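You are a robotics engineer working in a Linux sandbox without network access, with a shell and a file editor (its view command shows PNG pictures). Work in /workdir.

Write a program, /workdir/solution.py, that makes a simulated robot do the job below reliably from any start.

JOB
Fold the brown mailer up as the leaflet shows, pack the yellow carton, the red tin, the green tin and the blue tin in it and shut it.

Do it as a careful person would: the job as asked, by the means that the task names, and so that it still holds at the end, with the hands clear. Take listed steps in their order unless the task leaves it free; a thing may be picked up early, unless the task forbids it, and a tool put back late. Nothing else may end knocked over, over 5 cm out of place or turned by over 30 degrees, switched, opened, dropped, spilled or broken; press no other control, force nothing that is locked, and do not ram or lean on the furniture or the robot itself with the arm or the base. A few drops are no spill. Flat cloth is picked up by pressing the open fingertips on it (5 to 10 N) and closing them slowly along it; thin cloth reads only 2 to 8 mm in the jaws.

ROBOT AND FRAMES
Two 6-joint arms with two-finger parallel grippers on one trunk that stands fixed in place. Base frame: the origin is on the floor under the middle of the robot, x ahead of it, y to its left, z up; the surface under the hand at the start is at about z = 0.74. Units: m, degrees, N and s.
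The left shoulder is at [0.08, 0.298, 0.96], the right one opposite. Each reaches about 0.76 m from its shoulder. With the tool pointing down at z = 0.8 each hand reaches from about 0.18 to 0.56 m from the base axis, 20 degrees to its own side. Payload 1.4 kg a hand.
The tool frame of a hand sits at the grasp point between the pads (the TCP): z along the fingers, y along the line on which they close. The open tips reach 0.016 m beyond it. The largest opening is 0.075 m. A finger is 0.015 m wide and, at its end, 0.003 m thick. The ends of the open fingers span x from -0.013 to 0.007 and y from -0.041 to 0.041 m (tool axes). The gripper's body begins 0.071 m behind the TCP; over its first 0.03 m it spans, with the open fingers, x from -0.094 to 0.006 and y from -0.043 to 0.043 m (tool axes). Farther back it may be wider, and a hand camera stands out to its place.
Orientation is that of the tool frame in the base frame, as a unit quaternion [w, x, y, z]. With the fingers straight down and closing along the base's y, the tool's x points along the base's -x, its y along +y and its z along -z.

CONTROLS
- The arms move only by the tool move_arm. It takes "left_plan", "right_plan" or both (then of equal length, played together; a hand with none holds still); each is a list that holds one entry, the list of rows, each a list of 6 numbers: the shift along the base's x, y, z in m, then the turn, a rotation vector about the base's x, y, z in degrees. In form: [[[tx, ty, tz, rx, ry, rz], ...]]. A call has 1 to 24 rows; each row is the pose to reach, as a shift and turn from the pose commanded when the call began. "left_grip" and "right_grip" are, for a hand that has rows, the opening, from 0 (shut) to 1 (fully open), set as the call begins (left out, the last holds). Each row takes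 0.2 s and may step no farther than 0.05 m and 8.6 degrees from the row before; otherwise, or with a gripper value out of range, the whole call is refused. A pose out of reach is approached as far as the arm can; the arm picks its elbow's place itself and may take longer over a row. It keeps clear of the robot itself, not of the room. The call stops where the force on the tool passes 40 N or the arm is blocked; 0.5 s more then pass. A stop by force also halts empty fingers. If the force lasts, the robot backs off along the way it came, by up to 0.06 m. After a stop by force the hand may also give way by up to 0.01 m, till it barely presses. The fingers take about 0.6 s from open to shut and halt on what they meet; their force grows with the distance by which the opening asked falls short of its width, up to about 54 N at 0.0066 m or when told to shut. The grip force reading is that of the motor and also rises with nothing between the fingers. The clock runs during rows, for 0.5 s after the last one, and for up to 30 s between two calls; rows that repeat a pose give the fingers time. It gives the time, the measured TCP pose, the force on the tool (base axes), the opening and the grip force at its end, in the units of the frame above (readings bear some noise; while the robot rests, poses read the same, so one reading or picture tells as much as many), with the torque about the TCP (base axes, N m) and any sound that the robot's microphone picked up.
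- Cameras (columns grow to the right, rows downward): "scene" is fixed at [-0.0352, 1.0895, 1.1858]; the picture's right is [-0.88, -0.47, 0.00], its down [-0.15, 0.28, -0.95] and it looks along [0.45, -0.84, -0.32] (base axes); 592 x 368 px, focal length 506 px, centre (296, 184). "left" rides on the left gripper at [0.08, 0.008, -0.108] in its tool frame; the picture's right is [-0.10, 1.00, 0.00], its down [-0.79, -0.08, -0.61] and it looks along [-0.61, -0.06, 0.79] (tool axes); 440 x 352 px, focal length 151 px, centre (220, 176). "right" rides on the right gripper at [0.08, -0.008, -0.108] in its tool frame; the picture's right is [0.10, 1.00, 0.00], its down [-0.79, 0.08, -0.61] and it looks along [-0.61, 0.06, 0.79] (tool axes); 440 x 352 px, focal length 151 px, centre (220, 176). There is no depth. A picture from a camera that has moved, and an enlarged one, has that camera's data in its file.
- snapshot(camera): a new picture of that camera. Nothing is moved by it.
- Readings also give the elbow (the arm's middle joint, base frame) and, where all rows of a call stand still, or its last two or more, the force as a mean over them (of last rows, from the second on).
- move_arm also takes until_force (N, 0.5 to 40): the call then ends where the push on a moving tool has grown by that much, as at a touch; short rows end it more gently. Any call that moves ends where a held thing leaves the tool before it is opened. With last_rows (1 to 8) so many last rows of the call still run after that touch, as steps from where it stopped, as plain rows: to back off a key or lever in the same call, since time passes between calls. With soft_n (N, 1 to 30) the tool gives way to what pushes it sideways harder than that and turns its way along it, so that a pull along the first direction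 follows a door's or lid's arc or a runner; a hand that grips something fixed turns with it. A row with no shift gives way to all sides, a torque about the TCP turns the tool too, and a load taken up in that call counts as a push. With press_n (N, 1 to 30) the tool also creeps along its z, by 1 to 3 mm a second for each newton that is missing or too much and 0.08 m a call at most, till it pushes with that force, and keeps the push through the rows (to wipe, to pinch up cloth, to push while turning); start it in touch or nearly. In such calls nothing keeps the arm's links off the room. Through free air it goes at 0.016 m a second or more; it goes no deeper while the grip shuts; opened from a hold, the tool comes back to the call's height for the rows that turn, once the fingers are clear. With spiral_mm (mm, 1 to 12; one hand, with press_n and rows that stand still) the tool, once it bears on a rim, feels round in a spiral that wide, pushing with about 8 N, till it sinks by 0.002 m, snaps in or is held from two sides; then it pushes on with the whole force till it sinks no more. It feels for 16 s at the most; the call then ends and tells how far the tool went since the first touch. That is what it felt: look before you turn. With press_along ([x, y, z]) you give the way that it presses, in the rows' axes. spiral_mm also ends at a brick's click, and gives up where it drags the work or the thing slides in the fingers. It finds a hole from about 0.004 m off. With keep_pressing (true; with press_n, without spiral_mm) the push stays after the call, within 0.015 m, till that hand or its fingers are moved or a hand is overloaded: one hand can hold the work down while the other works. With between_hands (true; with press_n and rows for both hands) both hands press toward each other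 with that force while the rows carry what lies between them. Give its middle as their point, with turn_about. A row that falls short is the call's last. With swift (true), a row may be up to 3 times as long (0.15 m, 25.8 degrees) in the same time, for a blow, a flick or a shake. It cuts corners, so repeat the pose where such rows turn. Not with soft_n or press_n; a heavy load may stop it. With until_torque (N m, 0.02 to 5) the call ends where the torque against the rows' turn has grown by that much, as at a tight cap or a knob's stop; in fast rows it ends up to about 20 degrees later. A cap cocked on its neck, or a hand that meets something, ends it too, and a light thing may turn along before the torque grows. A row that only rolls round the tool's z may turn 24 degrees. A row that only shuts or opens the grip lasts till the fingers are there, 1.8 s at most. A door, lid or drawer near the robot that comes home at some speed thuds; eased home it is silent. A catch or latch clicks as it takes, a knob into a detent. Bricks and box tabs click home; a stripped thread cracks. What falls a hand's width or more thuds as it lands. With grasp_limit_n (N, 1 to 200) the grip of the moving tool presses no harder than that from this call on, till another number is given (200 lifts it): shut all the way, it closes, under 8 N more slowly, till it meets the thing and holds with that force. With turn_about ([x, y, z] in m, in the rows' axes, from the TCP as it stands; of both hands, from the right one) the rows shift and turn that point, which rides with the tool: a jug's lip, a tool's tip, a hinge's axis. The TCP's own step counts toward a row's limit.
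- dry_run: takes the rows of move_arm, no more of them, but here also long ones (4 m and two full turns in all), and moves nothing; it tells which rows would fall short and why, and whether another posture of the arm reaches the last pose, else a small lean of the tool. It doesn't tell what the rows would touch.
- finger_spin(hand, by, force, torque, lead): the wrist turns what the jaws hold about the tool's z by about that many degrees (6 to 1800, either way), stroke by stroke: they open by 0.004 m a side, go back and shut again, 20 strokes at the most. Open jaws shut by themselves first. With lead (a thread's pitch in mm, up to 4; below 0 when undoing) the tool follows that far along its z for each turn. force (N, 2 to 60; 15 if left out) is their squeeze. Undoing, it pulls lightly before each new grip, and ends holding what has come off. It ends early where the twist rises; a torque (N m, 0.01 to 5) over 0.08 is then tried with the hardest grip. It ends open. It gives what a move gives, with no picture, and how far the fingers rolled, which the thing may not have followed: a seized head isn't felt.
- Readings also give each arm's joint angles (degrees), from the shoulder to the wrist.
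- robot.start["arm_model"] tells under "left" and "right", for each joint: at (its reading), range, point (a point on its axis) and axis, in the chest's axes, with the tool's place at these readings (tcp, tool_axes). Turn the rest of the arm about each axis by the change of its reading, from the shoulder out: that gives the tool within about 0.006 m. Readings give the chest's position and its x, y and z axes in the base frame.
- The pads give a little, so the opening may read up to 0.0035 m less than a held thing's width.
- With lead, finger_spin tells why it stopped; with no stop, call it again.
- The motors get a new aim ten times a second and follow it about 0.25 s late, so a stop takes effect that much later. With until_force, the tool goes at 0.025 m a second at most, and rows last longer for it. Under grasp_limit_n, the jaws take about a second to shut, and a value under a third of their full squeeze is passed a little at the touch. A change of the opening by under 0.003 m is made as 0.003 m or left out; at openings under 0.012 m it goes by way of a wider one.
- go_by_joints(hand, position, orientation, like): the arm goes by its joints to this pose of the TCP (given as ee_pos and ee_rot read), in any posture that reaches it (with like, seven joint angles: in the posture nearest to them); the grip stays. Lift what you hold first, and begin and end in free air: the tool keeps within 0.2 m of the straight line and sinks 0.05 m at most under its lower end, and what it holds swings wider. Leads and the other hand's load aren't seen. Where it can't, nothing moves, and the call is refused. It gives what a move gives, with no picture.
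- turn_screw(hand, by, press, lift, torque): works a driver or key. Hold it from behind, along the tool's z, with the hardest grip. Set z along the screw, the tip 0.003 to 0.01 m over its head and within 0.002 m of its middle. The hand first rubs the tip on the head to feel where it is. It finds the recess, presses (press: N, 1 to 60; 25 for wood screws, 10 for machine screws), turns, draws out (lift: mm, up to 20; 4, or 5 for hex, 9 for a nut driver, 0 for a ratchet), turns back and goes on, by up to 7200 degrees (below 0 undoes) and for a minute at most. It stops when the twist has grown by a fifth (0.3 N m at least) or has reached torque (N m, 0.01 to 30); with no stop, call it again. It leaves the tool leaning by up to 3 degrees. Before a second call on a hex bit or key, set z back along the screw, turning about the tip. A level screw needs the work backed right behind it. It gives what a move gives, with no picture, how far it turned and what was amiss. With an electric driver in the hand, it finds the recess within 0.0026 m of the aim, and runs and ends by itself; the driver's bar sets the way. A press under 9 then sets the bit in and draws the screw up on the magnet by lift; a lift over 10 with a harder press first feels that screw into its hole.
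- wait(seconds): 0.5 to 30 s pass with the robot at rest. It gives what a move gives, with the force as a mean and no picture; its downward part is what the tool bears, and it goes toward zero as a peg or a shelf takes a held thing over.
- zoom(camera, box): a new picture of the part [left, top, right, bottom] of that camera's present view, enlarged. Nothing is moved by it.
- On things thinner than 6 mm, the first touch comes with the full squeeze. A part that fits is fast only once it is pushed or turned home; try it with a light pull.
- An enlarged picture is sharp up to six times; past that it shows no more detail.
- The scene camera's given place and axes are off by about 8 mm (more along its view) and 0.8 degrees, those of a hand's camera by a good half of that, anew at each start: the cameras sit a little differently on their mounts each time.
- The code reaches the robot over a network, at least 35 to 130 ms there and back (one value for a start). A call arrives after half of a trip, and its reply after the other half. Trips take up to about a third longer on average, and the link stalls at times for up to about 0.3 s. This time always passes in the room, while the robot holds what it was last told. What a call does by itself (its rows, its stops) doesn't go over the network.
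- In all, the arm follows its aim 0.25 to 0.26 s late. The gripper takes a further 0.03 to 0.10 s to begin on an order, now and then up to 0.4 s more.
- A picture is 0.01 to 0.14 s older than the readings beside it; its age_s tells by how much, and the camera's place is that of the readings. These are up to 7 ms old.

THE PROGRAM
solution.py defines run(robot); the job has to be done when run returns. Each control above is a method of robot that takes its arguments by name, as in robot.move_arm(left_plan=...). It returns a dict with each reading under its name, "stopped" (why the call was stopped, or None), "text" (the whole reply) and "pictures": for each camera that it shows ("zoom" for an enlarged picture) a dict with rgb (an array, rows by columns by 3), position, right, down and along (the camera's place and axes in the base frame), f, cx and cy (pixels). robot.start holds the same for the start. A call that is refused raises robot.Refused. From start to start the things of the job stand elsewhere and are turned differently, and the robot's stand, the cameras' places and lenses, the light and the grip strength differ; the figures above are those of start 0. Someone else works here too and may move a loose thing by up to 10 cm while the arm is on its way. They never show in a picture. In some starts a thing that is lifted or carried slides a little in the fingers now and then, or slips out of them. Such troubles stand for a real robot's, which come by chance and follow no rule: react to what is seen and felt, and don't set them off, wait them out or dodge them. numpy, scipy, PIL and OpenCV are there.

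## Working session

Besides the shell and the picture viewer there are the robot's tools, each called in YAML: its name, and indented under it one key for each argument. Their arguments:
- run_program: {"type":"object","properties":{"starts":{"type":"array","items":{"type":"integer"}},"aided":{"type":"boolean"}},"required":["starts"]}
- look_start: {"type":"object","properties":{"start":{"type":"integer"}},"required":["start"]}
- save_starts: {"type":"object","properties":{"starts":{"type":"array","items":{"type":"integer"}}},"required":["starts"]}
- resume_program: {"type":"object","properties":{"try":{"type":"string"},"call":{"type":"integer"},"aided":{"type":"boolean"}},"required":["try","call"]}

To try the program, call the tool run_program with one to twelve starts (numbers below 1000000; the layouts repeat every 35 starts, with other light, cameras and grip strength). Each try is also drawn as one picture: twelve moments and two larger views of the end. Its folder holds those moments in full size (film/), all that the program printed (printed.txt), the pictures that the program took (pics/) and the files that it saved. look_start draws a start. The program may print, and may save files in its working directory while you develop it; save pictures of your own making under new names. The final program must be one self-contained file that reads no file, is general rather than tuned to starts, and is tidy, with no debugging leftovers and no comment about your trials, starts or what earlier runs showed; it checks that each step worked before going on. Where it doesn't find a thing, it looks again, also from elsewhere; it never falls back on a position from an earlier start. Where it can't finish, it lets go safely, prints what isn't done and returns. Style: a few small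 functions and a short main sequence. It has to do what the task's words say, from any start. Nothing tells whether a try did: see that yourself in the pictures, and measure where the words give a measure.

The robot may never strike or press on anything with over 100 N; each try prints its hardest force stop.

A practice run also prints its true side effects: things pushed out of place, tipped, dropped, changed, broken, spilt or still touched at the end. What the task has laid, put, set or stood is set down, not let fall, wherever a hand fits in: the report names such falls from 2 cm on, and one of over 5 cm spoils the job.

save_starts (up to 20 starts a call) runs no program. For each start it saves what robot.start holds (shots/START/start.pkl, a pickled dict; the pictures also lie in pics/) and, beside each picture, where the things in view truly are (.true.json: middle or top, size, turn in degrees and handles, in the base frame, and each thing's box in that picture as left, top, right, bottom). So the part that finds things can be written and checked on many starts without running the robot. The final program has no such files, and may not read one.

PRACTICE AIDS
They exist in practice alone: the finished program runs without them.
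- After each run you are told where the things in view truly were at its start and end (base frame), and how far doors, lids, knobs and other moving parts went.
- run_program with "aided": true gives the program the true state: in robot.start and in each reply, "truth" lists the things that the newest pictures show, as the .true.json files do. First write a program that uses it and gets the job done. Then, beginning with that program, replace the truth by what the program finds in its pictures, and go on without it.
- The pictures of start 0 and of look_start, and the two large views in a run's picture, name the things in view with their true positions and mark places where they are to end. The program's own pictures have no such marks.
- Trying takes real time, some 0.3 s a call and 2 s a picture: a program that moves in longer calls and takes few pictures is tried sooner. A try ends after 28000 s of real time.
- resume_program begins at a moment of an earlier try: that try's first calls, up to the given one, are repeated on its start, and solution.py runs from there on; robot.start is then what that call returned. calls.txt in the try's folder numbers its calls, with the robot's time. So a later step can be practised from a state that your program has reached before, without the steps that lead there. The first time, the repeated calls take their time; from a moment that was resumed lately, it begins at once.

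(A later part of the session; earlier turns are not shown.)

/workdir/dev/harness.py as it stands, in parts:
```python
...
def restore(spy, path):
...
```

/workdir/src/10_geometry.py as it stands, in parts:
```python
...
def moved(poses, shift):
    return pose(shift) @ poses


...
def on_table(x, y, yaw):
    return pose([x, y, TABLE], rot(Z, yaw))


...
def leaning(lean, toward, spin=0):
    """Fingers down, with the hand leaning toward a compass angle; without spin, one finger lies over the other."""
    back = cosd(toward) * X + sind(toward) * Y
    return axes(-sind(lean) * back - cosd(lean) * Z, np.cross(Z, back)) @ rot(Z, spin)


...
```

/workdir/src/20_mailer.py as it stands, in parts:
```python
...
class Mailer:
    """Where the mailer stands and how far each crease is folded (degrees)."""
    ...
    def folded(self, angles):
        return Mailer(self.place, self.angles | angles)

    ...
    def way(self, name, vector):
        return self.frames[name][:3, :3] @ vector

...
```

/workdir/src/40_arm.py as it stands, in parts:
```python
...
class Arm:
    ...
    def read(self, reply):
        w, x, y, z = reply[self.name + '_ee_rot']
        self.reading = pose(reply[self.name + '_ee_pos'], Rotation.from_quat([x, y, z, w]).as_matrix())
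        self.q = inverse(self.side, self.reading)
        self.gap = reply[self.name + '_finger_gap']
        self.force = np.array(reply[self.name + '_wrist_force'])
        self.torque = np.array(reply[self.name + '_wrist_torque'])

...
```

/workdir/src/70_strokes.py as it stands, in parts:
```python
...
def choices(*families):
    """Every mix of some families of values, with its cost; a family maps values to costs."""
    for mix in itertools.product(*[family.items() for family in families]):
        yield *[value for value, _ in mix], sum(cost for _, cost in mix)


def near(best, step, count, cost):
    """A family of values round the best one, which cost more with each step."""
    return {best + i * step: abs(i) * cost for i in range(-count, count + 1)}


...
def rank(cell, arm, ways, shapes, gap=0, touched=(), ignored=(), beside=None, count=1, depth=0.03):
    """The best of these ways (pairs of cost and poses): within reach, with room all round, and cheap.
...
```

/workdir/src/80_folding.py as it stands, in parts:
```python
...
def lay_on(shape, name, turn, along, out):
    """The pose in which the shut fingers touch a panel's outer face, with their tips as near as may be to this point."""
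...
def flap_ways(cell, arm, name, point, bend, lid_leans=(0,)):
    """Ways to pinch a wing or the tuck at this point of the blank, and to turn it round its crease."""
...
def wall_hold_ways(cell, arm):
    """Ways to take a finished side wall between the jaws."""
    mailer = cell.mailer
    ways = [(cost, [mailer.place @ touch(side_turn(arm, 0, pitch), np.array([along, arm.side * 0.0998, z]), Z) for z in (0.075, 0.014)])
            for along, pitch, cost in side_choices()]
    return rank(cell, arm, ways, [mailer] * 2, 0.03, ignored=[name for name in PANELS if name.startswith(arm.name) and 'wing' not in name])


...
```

resume_program:
  try: "066_start14"
  call: 763
  aided: true

```text
start 14: the program ran to its end; ended at 1340 s after 102 calls; force stops 0; side effects: none; picture: runs/068_start14/film.png
truly, at the start (base frame, m): brown mailer middle [0.372, 0.043, 0.741], turned -92.0 degrees; yellow carton middle [0.529, -0.175, 0.751], turned -54.0 degrees; brown mailer inside top [0.376, 0.043, 0.743], turned -92.0 degrees; red tin middle [0.313, 0.359, 0.75], turned 120.0 degrees; green tin middle [0.526, 0.245, 0.75], turned -123.0 degrees; blue tin middle [0.27, -0.25, 0.75], turned -76.0 degrees; brown mailer right front ear middle [0.272, -0.082, 0.741], turned to -0.0 degrees (shut 90.0, open 0.0); brown mailer right outer wall middle [0.367, -0.093, 0.741], turned to 0.0 degrees (shut 90.0, open 0.0); brown mailer front wall middle [0.276, 0.047, 0.741], turned to 0.0 degrees (shut 90.0, open 0.0); brown mailer right wall top middle [0.365, -0.129, 0.741], turned to 0.0 degrees (shut 90.0, open 0.0); brown mailer right inner wall middle [0.364, -0.164, 0.741], turned to 0.0 degrees (shut 90.0, open 0.0); brown mailer left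 front ear middle [0.282, 0.175, 0.741], turned to -0.0 degrees (shut 90.0, open 0.0); brown mailer left outer wall middle [0.378, 0.179, 0.741], turned to 0.0 degrees (shut 90.0, open 0.0); brown mailer left wall top middle [0.379, 0.215, 0.741], turned to 0.0 degrees (shut 90.0, open 0.0); brown mailer right back ear middle [0.462, -0.089, 0.741], turned to 0.0 degrees (shut 90.0, open 0.0); brown mailer left inner wall middle [0.381, 0.25, 0.741], turned to 0.0 degrees (shut 90.0, open 0.0)
truly, at the end (base frame, m): brown mailer middle [0.385, -0.06, 0.741], turned -93.0 degrees; yellow carton middle [0.382, -0.116, 0.754], turned -4.0 degrees; brown mailer inside top [0.389, -0.06, 0.743], turned -93.0 degrees; red tin middle [0.369, -0.01, 0.753], turned -154.0 degrees; green tin middle [0.417, -0.032, 0.753], turned -4.0 degrees; blue tin middle [0.372, -0.069, 0.753], turned 74.0 degrees; brown mailer lid middle [0.453, -0.064, 0.869], turned to -1.4 degrees (shut 90.0, open 0.0); brown mailer back wall middle [0.45, -0.064, 0.774], turned to 88.8 degrees (shut 90.0, open 0.0); brown mailer left wall top middle [0.391, 0.04, 0.807], turned to 89.2 degrees (shut 90.0, open 0.0); brown mailer front wall middle [0.321, -0.057, 0.774], turned to 89.2 degrees (shut 90.0, open 0.0); brown mailer left inner wall middle [0.391, 0.036, 0.775], turned to 90.2 degrees (shut 90.0, open 0.0); brown mailer left outer wall middle [0.391, 0.043, 0.774], turned to 89.6 degrees (shut 90.0, open 0.0); brown mailer right wall top middle [0.38, -0.16, 0.807], turned to 85.1 degrees (shut 90.0, open 0.0); brown mailer left lid wing middle [0.46, 0.052, 0.87], turned to 0.0 degrees (shut 90.0, open 0.0); brown mailer right inner wall middle [0.38, -0.156, 0.775], turned to 94.3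 degrees (shut 90.0, open 0.0); brown mailer right outer wall middle [0.379, -0.164, 0.774], turned to 89.6 degrees (shut 90.0, open 0.0)
truly, parts that move: brown mailer right front ear turns from 90 (shut) to 0 (open) degrees: -0 at the start, -0 to 89.6 on the way, 89.6 at the end; brown mailer right outer wall turns from 90 (shut) to 0 (open) degrees: 0 at the start, 0 to 89.6 on the way, 89.6 at the end; brown mailer front wall turns from 90 (shut) to 0 (open) degrees: 0 at the start, 0 to 89.2 on the way, 89.2 at the end; brown mailer right wall top turns from 90 (shut) to 0 (open) degrees: 0 at the start, 0 to 85.1 on the way, 85.1 at the end; brown mailer right inner wall turns from 90 (shut) to 0 (open) degrees: 0 at the start, 0 to 94.3 on the way, 94.3 at the end; brown mailer left front ear turns from 90 (shut) to 0 (open) degrees: -0 at the start, -0 to 89.6 on the way, 89.6 at the end; brown mailer left outer wall turns from 90 (shut) to 0 (open) degrees: 0 at the start, 0 to 89.6 on the way, 89.6 at the end; brown mailer left wall top turns from 90 (shut) to 0 (open) degrees: 0 at the start, 0 to 89.2 on the way, 89.2 at the end
  seen yellow carton right 12.0 8.5 [ 423. -599.    0.] [ 425.9 -599.3   -1.5]
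  gap 0.0392 [  -1.3   -4.6    0.6 -426.1  585.5 -370. ]
resync right (np.float64(0.008368468577880938), np.float64(1.8716436102850087))
  lower True [0.  0.  2.5]
  put 0.005796482103595556
[791] look: seen [381.5 -62.1  -3.4] front=88 back=88 LFE=90 LBE=90 LO=90 LT=90 LI=90 RFE=90 RBE=90 RW=-2 RO=90 RT=90 RI=90 agree 781 | true [385. -61.  -3. 741.   0.] RW=-2 RT=85 front=89 RI=94 back=89 RO=90 LT=89
{'yellow carton': array([ -1., -55.,  14.]), 'red tin': array([-94., 416.,  10.]), 'green tin': array([ 10., 510.,  10.]), 'blue tin': array([ -52., -545.,   10.])}
  seen red tin left 12.0 8.5 [309. 358. 120.] [309.1 361.    0.9]
  gap 0.0472 [  -0.3   -1.9   -0.7   33.5 -170.6 -301.3]
  lower True [-2.4  4.   1.3]
  put 0.006038390370297025
[816] look: seen [381.6 -62.4  -3.3] front=88 back=88 LFE=90 LBE=90 LO=90 LT=90 LI=90 RFE=90 RBE=90 RW=-2 RO=90 RT=90 RI=90 agree 858 | true [385. -61.  -3. 741.   0.] LT=89 LI=90 LO=90 front=89 back=89 RW=-2 RT=85
{'yellow carton': array([ -1., -55.,  14.]), 'red tin': array([-20.,  49.,  13.]), 'green tin': array([ 10., 510.,  10.]), 'blue tin': array([ -52., -545.,   10.])}
  seen green tin left 12.0 8.596472558855744 [418. 447.  90.] [418.9 449.4   4.3]
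  gap 0.0473 [ -0.8   1.4  -0.3 252.2  35.5 -15.6]
  lower True [-1.6 -0.2  2.1]
  put 0.005733890913181548
[840] look: seen [381.  -62.4  -3.2] front=88 back=87 lid=2 LFE=90 LBE=90 LO=90 LT=90 LI=90 RFE=90 RBE=90 RW=-2 RO=90 RT=90 RI=90 agree 608 | true [385. -61.  -3. 741.   0.] back=89 LT=89 LI=90 LO=90 front=89 RT=85 RI=94
{'yellow carton': array([ -1., -55.,  14.]), 'red tin': array([-20.,  49.,  13.]), 'green tin': array([30., 31., 13.]), 'blue tin': array([ -52., -545.,   10.])}
  seen blue tin right 12.0 5.875344322636596 [ 300. -600.   30.] [ 298.1 -603.1    0.6]
  gap 0.0473 [   1.7   -3.3   -0.  -568.  -406.7  198.2]
  lower True [-1.2  0.1  2. ]
  put 0.0029652309441442564
[865] look: seen [381.5 -62.1  -3.8] front=88 back=87 lid=2 LFE=90 LBE=90 LO=90 LT=90 LI=90 RFE=90 RBE=90 RW=-2 RO=90 RT=90 RI=90 agree 551 | true [385. -60.  -3. 741.   0.] back=89 LT=89 front=89 LI=90 LO=90 RT=85 RI=94 RO=90
{'yellow carton': array([ -0., -56.,  14.]), 'red tin': array([-19.,  49.,  13.]), 'green tin': array([30., 30., 13.]), 'blue tin': array([-13., -10.,  13.])}
== packed: call 865
```

```bash
cd /workdir && cat > dev/t.py <<'E'
exec(open('/workdir/dev/lib.py').read())
exec(open('/workdir/dev/harness.py').read())
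class S: pass
cell=restore(S(),'/workdir/runs/068_start14/state_packed.pkl'); cell.items={}
ang=cell.mailer.angles|{'lid':0,'back':89}
def wing_push_ways(cell,arm,along=0.034,r=0.036):
    mailer,name=cell.mailer,arm.name+' wing'; rest=mailer.angles[name]
    bends=[rest,rest,*np.linspace(rest+20,153,6)]
    shapes,ways=[mailer.folded({name:b}) for b in bends],[]
    for lean,first,last,spin,cost in choices(near(60,10,2,0.5),near(75,15,1,0.5),near(140,20,1,0.5),near(0,30,6,0)):
        turns=[leaning(lean,arm.side*t,spin) for t in np.interp(bends,(0,150),(first,last))]
        path=[lay_on(s,name,t,along-0.061,r) for s,t in zip(shapes,turns)]
        ways.append((cost,[moved(path[0],mailer.way(name,-0.008*Z))]+path[1:]))
    return rank(cell,arm,ways,shapes,touched=[name],count=1,depth=0.05)
arm=cell.arms['left']
for x in (0.30,0.35):
  for y in (-0.06,0.0):
    for yaw in (0,20,40):
        cell.mailer=Mailer(on_table(x,y,yaw),ang); t0=time.time()
        out=[]
        for pt,b in (((0.215,0.127),152),((0.19,0.13),152),((0.19,0.13),120)):
            s=flap_ways(cell,arm,'left wing',pt,b); out.append(max([round(float(k.score),1) for k in s],default=None))
        p=wing_push_ways(cell,arm)
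        tk=[max([round(float(k.score),1) for k in flap_ways(cell,arm,'tuck',(0.285,v),105)],default=None) for v in (0.001,0.05)]
        h=wall_hold_ways(cell,cell.arms['right'])
        print(x,y,yaw,out,'push',[round(float(k.score),1) for k in p],'tuck',tk,'hold',[round(float(k.score),1) for k in h],round(time.time()-t0,1))
E
python3 dev/t.py
```

```text
0.3 -0.06 0 [None, None, 1.0] push [12.0] tuck [None, None] hold [] 0.7
0.3 -0.06 20 [None, None, None] push [5.1] tuck [None, None] hold [2.4] 0.8
0.3 -0.06 40 [None, None, None] push [-0.9] tuck [None, None] hold [7.0] 0.7
0.3 0.0 0 [None, None, 1.0] push [11.5] tuck [None, None] hold [] 0.7
0.3 0.0 20 [None, None, None] push [7.9] tuck [None, None] hold [2.4] 0.7
0.3 0.0 40 [None, None, None] push [-1.6] tuck [None, None] hold [7.0] 0.7
0.35 -0.06 0 [None, None, 10.5] push [12.0] tuck [None, None] hold [2.4] 0.7
0.35 -0.06 20 [None, None, 0.9] push [11.0] tuck [None, None] hold [7.0] 0.7
0.35 -0.06 40 [None, None, None] push [6.9] tuck [None, None] hold [7.0] 0.8
0.35 0.0 0 [None, None, 10.5] push [12.0] tuck [None, None] hold [2.4] 0.7
0.35 0.0 20 [None, None, 4.2] push [11.5] tuck [None, None] hold [7.0] 0.7
0.35 0.0 40 [None, None, None] push [2.8] tuck [None, None] hold [7.0] 0.7
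```

```bash
cd /workdir && ls && wc -l src/*.py dev/*.py && cat dev/mk.sh && cat src/10_geometry.py src/20_mailer.py
```

```text
__pycache__
dev
pics
runs
shots
solution.py
src
start0
   177 src/10_geometry.py
   113 src/20_mailer.py
   215 src/30_vision.py
   124 src/40_arm.py
   178 src/50_cell.py
   113 src/60_calibrate.py
   166 src/70_strokes.py
   112 src/75_goods.py
   292 src/80_folding.py
    19 dev/an.py
   117 dev/base.py
    23 dev/colors.py
     9 dev/colors2.py
    17 dev/crops.py
    20 dev/e1.py
    18 dev/e10.py
    42 dev/e11.py
    33 dev/e12.py
    27 dev/e13.py
    15 dev/e14.py
     8 dev/e15.py
    42 dev/e2.py
    33 dev/e3.py
    42 dev/e4.py
    19 dev/e5.py
    15 dev/e6.py
    23 dev/e7.py
     8 dev/e8.py
    20 dev/e9.py
    35 dev/flat.py
    35 dev/fr.py
    32 dev/fr2.py
   137 dev/harness.py
    18 dev/layouts.py
    34 dev/lib.py
    65 dev/rig0.py
    18 dev/sheet.py
    26 dev/t.py
     8 dev/t2.py
    10 dev/tr.py
  2458 total
#!/bin/bash
cd /workdir; cat src/[1-8]*.py dev/harness.py dev/${1:-e1}.py > solution.py; python3 -m py_compile solution.py
import itertools

import cv2
import numpy as np
from scipy.ndimage import map_coordinates
from scipy.optimize import least_squares
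from scipy.spatial.transform import Rotation

SIDE = {'left': 1, 'right': -1}
OTHER = {'left': 'right', 'right': 'left'}
TABLE = 0.74
X, Y, Z = np.eye(3)


class Failed(Exception):
    """A step could not be done."""


# ---------------------------------------------------------------- geometry

def unit(v):
    v = np.asarray(v, float)
    return v / np.maximum(np.linalg.norm(v, axis=-1, keepdims=True), 1e-12)


def dot(a, b):
    return (a * b).sum(-1)


def sind(deg):
    return np.sin(np.radians(deg))


def cosd(deg):
    return np.cos(np.radians(deg))


def angle(y, x):
    return np.degrees(np.arctan2(y, x))


def rot(axis, deg):
    return Rotation.from_rotvec(unit(axis) * np.radians(deg)).as_matrix()


def rotvec(R):
    return Rotation.from_matrix(R).as_rotvec(degrees=True)


def pose(p=(0, 0, 0), R=np.eye(3)):
    p, R = np.asarray(p, float), np.asarray(R, float)
    T = np.zeros(np.broadcast_shapes(p.shape[:-1], R.shape[:-2]) + (4, 4))
    T[..., :3, :3], T[..., :3, 3], T[..., 3, 3] = R, p, 1
    return T


def small(x):
    """A pose from a shift in mm and a rotation vector in degrees."""
    return pose(np.asarray(x[:3]) / 1000, cv2.Rodrigues(np.radians(np.asarray(x[3:6], float)))[0])


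def inv(T):
    R = np.swapaxes(T[..., :3, :3], -1, -2)
    return pose(-(R @ T[..., :3, 3:])[..., 0], R)


def apply(T, points):
    return np.asarray(points, float) @ T[:3, :3].T + T[:3, 3]


def turn_about(point, axis, deg):
    R = cv2.Rodrigues(unit(axis) * np.radians(deg))[0]
    return pose(point - R @ point, R)


def offset(A, B):
    """Shift (m) and turn (degrees) that lead from pose A to pose B."""
    return np.r_[B[:3, 3] - A[:3, 3], rotvec(B[:3, :3] @ A[:3, :3].T)]


def shifted(A, step):
    return pose(A[:3, 3] + step[:3], cv2.Rodrigues(np.radians(step[3:]))[0] @ A[:3, :3])


def distance(A, B):
    step = offset(A, B)
    return np.linalg.norm(step[:3]), np.linalg.norm(step[3:])


def distance_on_table(A, B):
    step = offset(A, B)
    return np.hypot(*step[:2]), step[5]


def moved(poses, shift):
    return pose(shift) @ poses


def blend(A, B, share):
    return shifted(A, offset(A, B) * share)


def in_steps(rows, shift, turn):
    """Rows of poses (one for each hand) that lead from the first of these rows through the others in short steps."""
    steps = []
    for last, row in zip(rows, rows[1:]):
        count = int(np.max([np.divide(distance(A, B), (shift, turn)) for A, B in zip(last, row)])) + 1
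        steps += [[blend(A, B, (i + 1) / count) for A, B in zip(last, row)] for i in range(count)]
    return np.array(steps)


def on_table(x, y, yaw):
    return pose([x, y, TABLE], rot(Z, yaw))


def axes(z, x_hint):
    z = unit(z)
    x = unit(x_hint - z * dot(z, x_hint)[..., None])
    return np.stack([x, np.cross(z, x), z], -1)


def leaning(lean, toward, spin=0):
    """Fingers down, with the hand leaning toward a compass angle; without spin, one finger lies over the other."""
    back = cosd(toward) * X + sind(toward) * Y
    return axes(-sind(lean) * back - cosd(lean) * Z, np.cross(Z, back)) @ rot(Z, spin)


DOWN = axes(-Z, -X)


# ---------------------------------------------------------------- arm kinematics

UPPER_ARM, FOREARM, FOREARM_BEND, WRIST_LINK = 0.264, 0.2522, 13.78, 0.074
WRIST = np.array([-0.0441, 0, -0.1665])
JOINT_RANGE = np.array([[-148, 173], [-88, 118], [30, 175], [-88, 88], [2, 178], [-118, 118]], float)


def arm_plane(side, swing):
    heading = -side * swing[..., None]
    return cosd(heading) * X + sind(heading) * Y, cosd(heading) * Y - sind(heading) * X


def forward(side, q):
    """Tool pose, and shoulder, elbow, wrist joint and wrist centre, for joint angles q."""
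    out, across = arm_plane(side, q[..., 0])
    pitch = np.cumsum(q[..., 1:4], -1) - [0, FOREARM_BEND, 0]
    links = [sind(pitch[..., i, None]) * out + cosd(pitch[..., i, None]) * Z for i in range(3)]
    joints = [np.array([0.06, 0.3 * side, 0.96]) + 0.02 * out]
    for link, length in zip(links, (UPPER_ARM, FOREARM, WRIST_LINK)):
        joints.append(joints[-1] + length * link)
    z = sind(q[..., 4, None]) * links[2] - side * cosd(q[..., 4, None]) * across
    level = np.cross(across, links[2])
    R = axes(z, cosd(q[..., 5, None]) * level - side * sind(q[..., 5, None]) * np.cross(z, level))
    return pose(joints[-1] - R @ WRIST, R), np.stack(joints, -2)


def inverse(side, T):
    """Joint angles for tool poses T; out of reach shows as an elbow angle below its range."""
    x, z = T[..., :3, 0], T[..., :3, 2]
    wrist = T[..., :3, 3] + T[..., :3, :3] @ WRIST - [0.06, 0.3 * side, 0.96]
    swing = -side * angle(wrist[..., 1], wrist[..., 0])
    out, across = arm_plane(side, np.asarray(swing))
    link = unit(z - across * dot(z, across)[..., None])
    level = np.cross(across, link)
    joint = wrist - WRIST_LINK * link - 0.02 * out
    bend = (dot(joint, joint) - UPPER_ARM ** 2 - FOREARM ** 2) / (2 * UPPER_ARM * FOREARM)
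    elbow = np.degrees(np.arccos(np.clip(bend, -1, 1)))
    lift = angle(dot(joint, out), joint[..., 2]) - angle(FOREARM * sind(elbow), UPPER_ARM + FOREARM * cosd(elbow))
    elbow = elbow + FOREARM_BEND
    pitch = angle(dot(link, out), link[..., 2]) % 360
    return np.stack([swing, lift, elbow, pitch - lift - elbow, angle(dot(z, link), -side * dot(z, across)),
                     angle(-side * dot(x, np.cross(z, level)), dot(x, level))], -1)


def joint_room(q):
    """Degrees left to the nearest joint limit."""
    return np.minimum(q - JOINT_RANGE[:, 0], JOINT_RANGE[:, 1] - q).min(-1)


# ---------------------------------------------------------------- the mailer as a tree of hinged panels

CARD = 0.0028


class Panel:
    """A convex piece of the flat blank (mm; x runs from front to lid, y to the left), hinged along its first edge."""

    def __init__(self, parent, outline, creases=(0,), mirror=(1, 1)):
        self.parent, self.creases = parent, creases
        self.outline = np.c_[np.array(outline) * mirror / 1000, np.full(len(outline), CARD / 2)]
        self.edges = np.roll(self.outline, -1, 0) - self.outline
        normals = unit(np.cross(self.edges, Z))
        self.normals = normals * np.sign(dot(normals, self.outline - self.outline.mean(0)))[:, None]
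        self.hinge = self.outline[:2].mean(0)
        self.out = -self.normals[0]
        self.axis = np.cross(self.out, Z)

    def beyond(self, points):
        """How far points of the flat blank lie outside the outline (negative within)."""
        return (points @ self.normals.T - dot(self.normals, self.outline)).max(-1)


def blank():
    wall = [(64, -100), (64, 100), (128.6, 100), (128.6, -100)]
    ear = [(127.3, 100), (66.8, 100), (67.5, 157), (70, 160.3), (111.5, 160.3), (125.5, 134)]
    tuck = [(253.3, -88), (253.3, 88), (296, 88), (308.5, 82.5), (313.8, 70), (313.8, -70), (308.5, -82.5), (296, -88)]
    wing = [(248.7, 91.6), (130.5, 91.6), (140, 114.6), (160, 133.6), (185, 148.4), (229, 148.4)]
    panels = {
        'base': Panel(None, [(-64, -103.2), (-64, 103.2), (64, 103.2), (64, -103.2)], (0, 1, 2, 3)),
        'front': Panel('base', wall, (0, 1, 3), (-1, 1)),
        'back': Panel('base', wall, (0, 1, 2, 3)),
        'lid': Panel('back', [(128.6, -91.6), (128.6, 91.6), (253.3, 91.6), (253.3, -91.6)], (0, 1, 2, 3)),
        'tuck': Panel('lid', tuck)}
    for name, s in SIDE.items():
        panels.update({
            name + ' front ear': Panel('front', ear, mirror=(-1, s)),
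            name + ' back ear': Panel('back', ear, mirror=(1, s)),
            name + ' wing': Panel('lid', wing, mirror=(1, s)),
            name + ' outer': Panel('base', [(-65.3, 103.2), (65.3, 103.2), (65.3, 168.3), (-65.3, 168.3)], (0, 2), (1, s)),
            name + ' top': Panel(name + ' outer', [(-62, 168.3), (62, 168.3), (62, 175.2), (-62, 175.2)], (0, 2), (1, s)),
            name + ' inner': Panel(name + ' top', [(-61.7, 175.2), (61.7, 175.2), (58.8, 238.5), (-58.8, 238.5)],
                                   mirror=(1, s))})
    return panels


PANELS = blank()
HINGES = list(PANELS)[1:]


def lineage(name):
    return [name] + lineage(PANELS[name].parent) if name != 'base' else []


class Mailer:
    """Where the mailer stands and how far each crease is folded (degrees)."""

    def __init__(self, place, angles=None):
        self.place = place
        self.angles = dict.fromkeys(HINGES, 0.0) | (angles or {})
        self.frames = {'base': place}
        for name in HINGES:
            panel = PANELS[name]
            self.frames[name] = self.frames[panel.parent] @ turn_about(panel.hinge, panel.axis, self.angles[name])

    def folded(self, angles):
        return Mailer(self.place, self.angles | angles)

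    def point(self, name, along, out, above=0.0):
        """A point of a panel: along its hinge, out from it, and above its inner face."""
        panel = PANELS[name]
        return apply(self.frames[name], panel.hinge + along * np.abs(panel.axis) + out * panel.out + above * Z)

    def way(self, name, vector):
        return self.frames[name][:3, :3] @ vector

    def clearance(self, points, names=PANELS):
        """Distance from the points to the nearest of these panels."""
        least = np.full(points.shape[:-1], np.inf)
        for name in names:
            local = apply(inv(self.frames[name]), points)
            least = np.minimum(least, np.hypot(np.maximum(PANELS[name].beyond(local), 0), local[..., 2] - CARD / 2))
        return least - CARD / 2

    def hits(self, eye, points):
        """For each panel, where rays from the eye meet it: 1 at the given points, infinite for a miss."""
        shares = []
        for name, panel in PANELS.items():
            back = inv(self.frames[name])
            start, ray = apply(back, eye), (points - eye) @ back[:3, :3].T
            share = (CARD / 2 - start[2]) / (ray[:, 2] + 1e-12)
            shares.append(np.where((share > 0) & (panel.beyond(start + share[:, None] * ray) < 0), share, np.inf))
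        return np.array(shares).T


def edge_samples():
    """Points along all panel edges: panel number, place, outward normal, and whether the edge is a crease."""
    rows = []
    for number, panel in enumerate(PANELS.values()):
        for i, (start, edge, normal) in enumerate(zip(panel.outline, panel.edges, panel.normals)):
            length = np.linalg.norm(edge)
            for step in np.arange(0.004, length - 0.003, 0.004):
                p = start + edge * step / length
                notch, tab = p[0] < -0.128 and abs(p[1]) < 0.013, abs(p[1]) > 0.238 and 0.019 < abs(p[0]) < 0.05
                if not notch and not tab:
                    rows.append((number, p, normal, i in panel.creases))
    return [np.array(column) for column in zip(*rows)]


EDGE_PANEL, EDGE_POINT, EDGE_NORMAL, EDGE_CREASE = edge_samples()
CARRIES = np.array([[hinge in lineage(name) for hinge in HINGES] for name in PANELS])
```

```bash
cd /workdir && cat src/40_arm.py src/50_cell.py
```

```text
# ---------------------------------------------------------------- one arm: its true pose and the room it takes

TIP, TIP_HALF = np.array([-0.001, 0, 0.016]), np.array([0.008, 0.003, 0])
FULL_GAP = 0.075
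SOFTNESS = np.array([0.12, 0.14, 0.22, 2.6, 2.8, 2.5])  # degrees that a joint gives way for each N m
MOST_LEAD = np.array([0.7, 0.8, 1.0, 4.5, 4.5, 3.0])


def finger_balls():
    """Balls (x, y, z, radius) that fill one finger, with its pad on y = 0."""
    balls = []
    for up, thick, wide in [(2, 4, 13), (6, 4, 17), (10, 4, 20), (15, 5, 25), (20, 5, 29), (26, 6, 34), (33, 8, 40),
                            (42, 12, 48), (53, 17, 60), (68, 22, 95)]:
        count = int(np.ceil((wide - thick) / max(thick, 5))) + 1
        balls += [(x, max(thick / 2 - 1, 0), 16 - up, thick / 2) for x in np.linspace(6 - thick / 2, 6 - wide + thick / 2, count)]
    return np.array(balls) / 1000


FINGER = finger_balls()
HAND = np.array([(x, y, -76, 14) for x in (-8, -32, -56, -80) for y in (-26, 0, 26)]
                + [(-44, 0, z, 31) for z in (-105, -135, -165)] + [(-80, 0, -100, 16), (90, 0, -120, 22)]
                + [(x, 0, -120, 11) for x in (0, 20, 40, 60)]) / 1000


def hand_balls(gap):
    finger = FINGER + [0, gap / 2, 0, 0]
    return np.vstack([finger, finger * [1, -1, 1, 1], HAND])


class Arm:
    """The motors' readings of an arm, and the corrections that turn them into its true pose."""

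    def __init__(self, name, start):
        self.name, self.side = name, SIDE[name]
        self.read(start)
        self.slacken()
        self.command = self.reading
        self.mount = inv(self.reading) @ stated_pose(start['pictures'][name])
        self.eye = self.mount
        self.errors = np.zeros(18)
        self.nudge = np.zeros(6)
        self.load = np.zeros((0, 4))

    def slacken(self):
        """Aim at where the arm is, with no push."""
        self.goal, self.lead, self.push, self.push_at = self.q, np.zeros(6), np.zeros(3), TIP

    def read(self, reply):
        w, x, y, z = reply[self.name + '_ee_rot']
        self.reading = pose(reply[self.name + '_ee_pos'], Rotation.from_quat([x, y, z, w]).as_matrix())
        self.q = inverse(self.side, self.reading)
        self.gap = reply[self.name + '_finger_gap']
        self.force = np.array(reply[self.name + '_wrist_force'])
        self.torque = np.array(reply[self.name + '_wrist_torque'])

    def ends(self, errors):
        """Corrections at the shoulder and at the hand."""
        shoulder = pose([0.06, 0.3 * self.side, 0.96])
        return shoulder @ small(errors[6:12]) @ inv(shoulder), small(errors[12:]) @ self.mount @ inv(self.eye)

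    def tool_at(self, q, errors=None):
        errors = self.errors if errors is None else errors
        base, hand = self.ends(errors)
        return pose(self.nudge[:3]) @ base @ forward(self.side, q + errors[:6])[0] @ hand

    def joints_for(self, tools):
        base, hand = self.ends(self.errors)
        return inverse(self.side, inv(base) @ pose(-self.nudge[:3]) @ tools @ inv(hand)) - self.errors[:6]

    @property
    def tool(self):
        return self.tool_at(self.q)

    @property
    def aim(self):
        return self.tool_at(self.goal)

    @property
    def tip(self):
        return apply(self.tool, TIP)

    @property
    def camera(self):
        return self.tool @ self.eye

    def commands(self, q):
        """Poses to ask for, so that the soft joints stand at q while the hand exerts its push."""
        points = forward(self.side, q[:, None] + np.eye(7, 6) * 0.01)[0] @ np.r_[self.push_at, 1]
        torques = (points[:, :6, :3] - points[:, 6:, :3]) @ self.push / np.radians(0.01)
        return forward(self.side, q + self.lead + SOFTNESS * torques)[0]

    def balls(self, q, gap=None):
        """Centres and radii of balls that fill the hand and the arm at joint angles q."""
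        tools, joints = self.tool_at(q), forward(self.side, q + self.errors[:6])[1]
        hand = np.vstack([hand_balls(self.gap if gap is None else gap), self.load])
        centres = [hand[:, :3] @ np.swapaxes(tools[..., :3, :3], -1, -2) + tools[..., None, :3, 3]]
        radii = [hand[:, 3]]
        for i, (count, radius) in enumerate([(4, 0.042), (7, 0.037), (2, 0.035)]):
            share = np.linspace(0 if i else 0.3, 1, count, endpoint=False)[:, None]
            centres.append(joints[..., i, None, :] * (1 - share) + joints[..., i + 1, None, :] * share)
            radii.append([radius] * count)
        motor = unit(np.cross(joints[..., 3, :] - joints[..., 2, :], arm_plane(self.side, q[..., 0])[1]))
        centres.append((joints[..., 3, :] + 0.052 * motor)[..., None, :])
        return np.concatenate(centres, -2), np.concatenate(radii + [[0.038]])


def box_distance(points, low, high):
    return np.linalg.norm(np.maximum(np.maximum(np.array(low) - points, points - np.array(high)), 0), axis=-1)


def ball_gaps(first, second):
    """Least gap between each posture's balls and a second, fixed set of balls."""
    (centres, radii), (others, sizes) = first, second
    square = dot(centres, centres)[..., None] + dot(others, others) - 2 * centres @ others.T
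    return (np.sqrt(np.maximum(square, 0)) - sizes - radii[:, None]).min((-1, -2))


def coarse(balls):
    """The same balls without most of the small ones in the fingers."""
    centres, radii = balls
    keep = (radii > 0.005) | (np.arange(len(radii)) % 4 == 0)
    return centres[..., keep, :], np.maximum(radii[keep], 0.006)


# ---------------------------------------------------------------- both arms in the room

class Cell:
    """The robot and what it knows of the table."""

    def __init__(self, robot):
        self.robot = robot
        self.arms = {name: Arm(name, robot.start) for name in SIDE}
        self.scene = View(robot.start['pictures']['scene'], doubt=(8, 0.8))
        self.mailer, self.leaflet, self.items = None, None, {}
        self.random = np.random.default_rng(0)

    def other(self, arm):
        return self.arms[OTHER[arm.name]]

    def fixed_gaps(self, balls):
        """Least gap of each posture to the robot's plate and post, the leaflet and the things on the table."""
        centres, radii = balls
        gaps = np.minimum(box_distance(centres, (-0.08, -0.44, 0.8), (0.16, 0.44, 0.86)),
                          box_distance(centres, (-0.08, -0.03, 0.8), (-0.01, 0.03, 2))) - 0.02
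        if self.leaflet is not None:
            x, y, z = np.moveaxis(apply(inv(self.leaflet), centres), -1, 0)
            face = (z * LEAFLET_LEAN - x * LEAFLET_HEIGHT) / np.hypot(LEAFLET_LEAN, LEAFLET_HEIGHT)
            gaps = np.minimum(gaps, np.max([face, -y, y - LEAFLET_WIDTH, z - LEAFLET_HEIGHT], 0) - 0.005)
        for item in self.items.values():
            gaps = np.minimum(gaps, item.distance(centres))
        return (gaps - radii).min(-1)

    def gaps(self, arm, q, gap=None):
        """Least gap of each posture to anything, the table, the mailer and the other arm included."""
        centres, radii = balls = arm.balls(q, gap)
        other = self.other(arm)
        gaps = np.minimum(centres[..., 2] - TABLE, self.mailer.clearance(centres)) - radii
        return np.min([gaps.min(-1), self.fixed_gaps(balls), ball_gaps(coarse(balls), coarse(other.balls(other.q))) - 0.01], 0)

    def play(self, postures, grip=None, **options):
        """Send each arm's postures as rows. Returns why the arms stopped early, or None."""
        arms = list(postures)
        rows = np.stack([arm.commands(postures[arm]) for arm in arms], 1)
        steps = in_steps([[arm.command for arm in arms], *rows], 0.048, 8.3)
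        if grip is not None:
            options |= {arm.name + '_grip': min(grip / FULL_GAP, 1) for arm in arms}
        for part in np.split(steps, range(24, len(steps), 24)):
            plans = {arm.name + '_plan': [[offset(arm.command, row).tolist() for row in part[:, i]]] for i, arm in enumerate(arms)}
            reply = self.robot.move_arm(**plans, **options)
            self.note(reply)
            short = [arm for arm in self.arms.values() if reply['stopped'] or f'{arm.name} hand out of reach' in reply['text']]
            for arm, last in zip(arms, part[-1]):
                arm.command, arm.goal = last, postures[arm][-1]
            for arm in short:
                arm.command = arm.reading
                if arm in arms or not arm.push.any():
                    arm.slacken()
            for arm in short:
                if arm.push.any():
                    self.play({arm: np.array([arm.goal] * 2)})
            if short:
                print('stopped:', reply['stopped'] or [line for line in reply['text'].split('\n') if 'out of reach' in line])
                return reply['stopped'] or 'out of reach'
        return None

    def note(self, reply):
        for arm in self.arms.values():
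            arm.read(reply)

    def follow_both(self, ways, pace=0.008, rest=0, **options):
        """Move tools through true poses on straight lines, by pace a row."""
        rows = in_steps([[arm.aim for arm in ways], *zip(*ways.values())], pace, min(pace * 800, 7))
        rows = np.concatenate([rows] + [rows[-1:]] * rest)
        return self.play({arm: arm.joints_for(rows[:, i]) for i, arm in enumerate(ways)}, **options)

    def follow(self, arm, tools, **options):
        return self.follow_both({arm: tools}, **options)

    def make_up(self, arm, ways=1, most=1.0):
        """Lead the soft joints by what they stay behind their aim, in these ways. Returns how far that is (m)."""
        miss = offset(arm.tool, arm.aim) * ways
        arm.lead = arm.lead + arm.joints_for(shifted(arm.tool, miss)) - arm.q
        arm.lead = arm.lead / max(np.abs(arm.lead / MOST_LEAD).max() / most, 1)
        return np.linalg.norm(miss[:3])

    def settle(self, arm, within=0.001):
        for _ in range(3):
            if distance(arm.aim, arm.tool)[0] < within:
                break
            self.make_up(arm, most=0.6)
            self.follow(arm, [arm.aim], rest=1)

    def shove(self, arm, tools, most=1.0, **options):
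        """Follow poses against a springy load. Returns why the arm stopped early, or None."""
        for tool in tools:
            why = self.follow(arm, [tool], **options)
            if why:
                return why
            self.make_up(arm, most=most)
        return None

    def route(self, arm, goal, gap=None, room=0.02):
        """Postures that lead to the goal posture clear of everything, or None."""
        start = arm.q
        near = np.minimum(self.gaps(arm, np.array([start, goal]), gap) - 0.002, room)

        def line(a, b):
            return np.linspace(a, b, int(np.abs(b - a).max() / 1.5) + 2)

        def free(a, b):
            q = line(a, b)
            need = np.min([near[i] + 0.001 * np.abs(q - end).max(1) for i, end in enumerate((start, goal))], 0)
            return all((self.gaps(arm, q[i::3], gap) >= np.minimum(need[i::3], room)).all() for i in range(min(3, len(q))))

        corners = search_route(start, goal, free, self.random)
        return corners and np.vstack([line(a, b)[1:] for a, b in zip(corners, corners[1:])])

    def travel(self, arm, tool, grip=None, exact=False):
        """Bring the tool to a true pose through free air."""
        goal = arm.joints_for(tool)
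        for _ in range(3):
            joints = self.route(arm, goal, None if grip is None else max(grip, arm.gap))
            if joints is None:
                break
            arm.slacken()
            why = self.play({arm: np.vstack([joints[2::3], goal, goal])}, grip)
            if np.max(np.divide(distance(arm.command, arm.reading), (0.008, 2.2))) > 1:
                print('resync', arm.name, distance(arm.command, arm.reading))
                arm.command = arm.reading
            elif not why:
                return self.settle(arm) if exact else None
        raise Failed(f'the {arm.name} hand finds no free way')

    def park(self, arm):
        tool = pose([0.27, 0.36 * arm.side, 0.98], rot(Y, -10) @ DOWN)
        if distance(arm.tool, tool)[0] > 0.02:
            self.travel(arm, tool)

    def look_at(self, arm, points):
        """Bring a hand's camera to a near place from which the mailer hides none of these points."""
        draw = self.random.uniform
        R = Rotation.from_euler('xyz', draw([-30, -35, -130], [30, 25, 130], (3000, 3)), degrees=True).as_matrix() @ DOWN
        eyes = points.mean(0) + draw([-0.1, -0.1, 0.16], [0.1, 0.1, 0.28], (3000, 3))
        tools = pose(eyes - R @ arm.eye[:3, 3], R)
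        joints, (right, down, ahead, _) = arm.joints_for(tools), np.moveaxis(inv(tools @ arm.eye) @ np.insert(points, 3, 1, 1).T, 1, 0)
        good = ((np.abs(right) < 1.2 * ahead) & (down > -ahead) & (down < -0.1 * ahead)).all(1) & (joint_room(joints) > 8)
        for i in sorted(np.flatnonzero(good), key=lambda i: np.linalg.norm(joints[i] - arm.q)):
            if (self.mailer.hits(eyes[i], points) > 1).all() and self.gaps(arm, joints[i:i + 1])[0] > 0.02:
                return self.travel(arm, tools[i])
        return None

    def view(self, arm, box=None, doubt=(1.5, 0.2)):
        if box is None:
            return View(self.robot.snapshot(camera=arm.name)['pictures'][arm.name], arm.camera, doubt)
        return View(self.robot.zoom(camera=arm.name, box=[int(b) for b in box])['pictures']['zoom'], arm.camera, doubt)


def search_route(start, goal, free, random):
    """Corners of a free way between two postures: two random trees grow till they meet."""
    if free(start, goal):
        return [start, goal]
    trees = [[[start]], [[goal]]]
    for turn in range(600):
        grown, facing = trees[turn % 2], trees[1 - turn % 2]
        aim = start + random.random() * (goal - start) + random.normal(0, 1, 6) * [25, 25, 25, 25, 20, 30]
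        aim = np.clip(aim - [0, 15, 0, 0, 0, 0], JOINT_RANGE[:, 0] + [5, 5, 8, 5, 20, 5], JOINT_RANGE[:, 1] - 5)
        branch = min(grown, key=lambda way: np.linalg.norm(way[-1] - aim))
        step = branch[-1] + (aim - branch[-1]) * min(1, random.choice([8, 25, 50]) / np.linalg.norm(aim - branch[-1]))
        if not free(branch[-1], step):
            continue
        grown.append(branch + [step])
        meeting = min(facing, key=lambda way: np.linalg.norm(way[-1] - step))
        if free(step, meeting[-1]):
            corners = (grown[-1] + meeting[::-1])[::1 - 2 * (turn % 2)]
            short = [0]
            while short[-1] < len(corners) - 1:
                short.append(next(j for j in range(len(corners) - 1, short[-1], -1)
                                  if j == short[-1] + 1 or free(corners[short[-1]], corners[j])))
            return [corners[i] for i in short]
    return None
```

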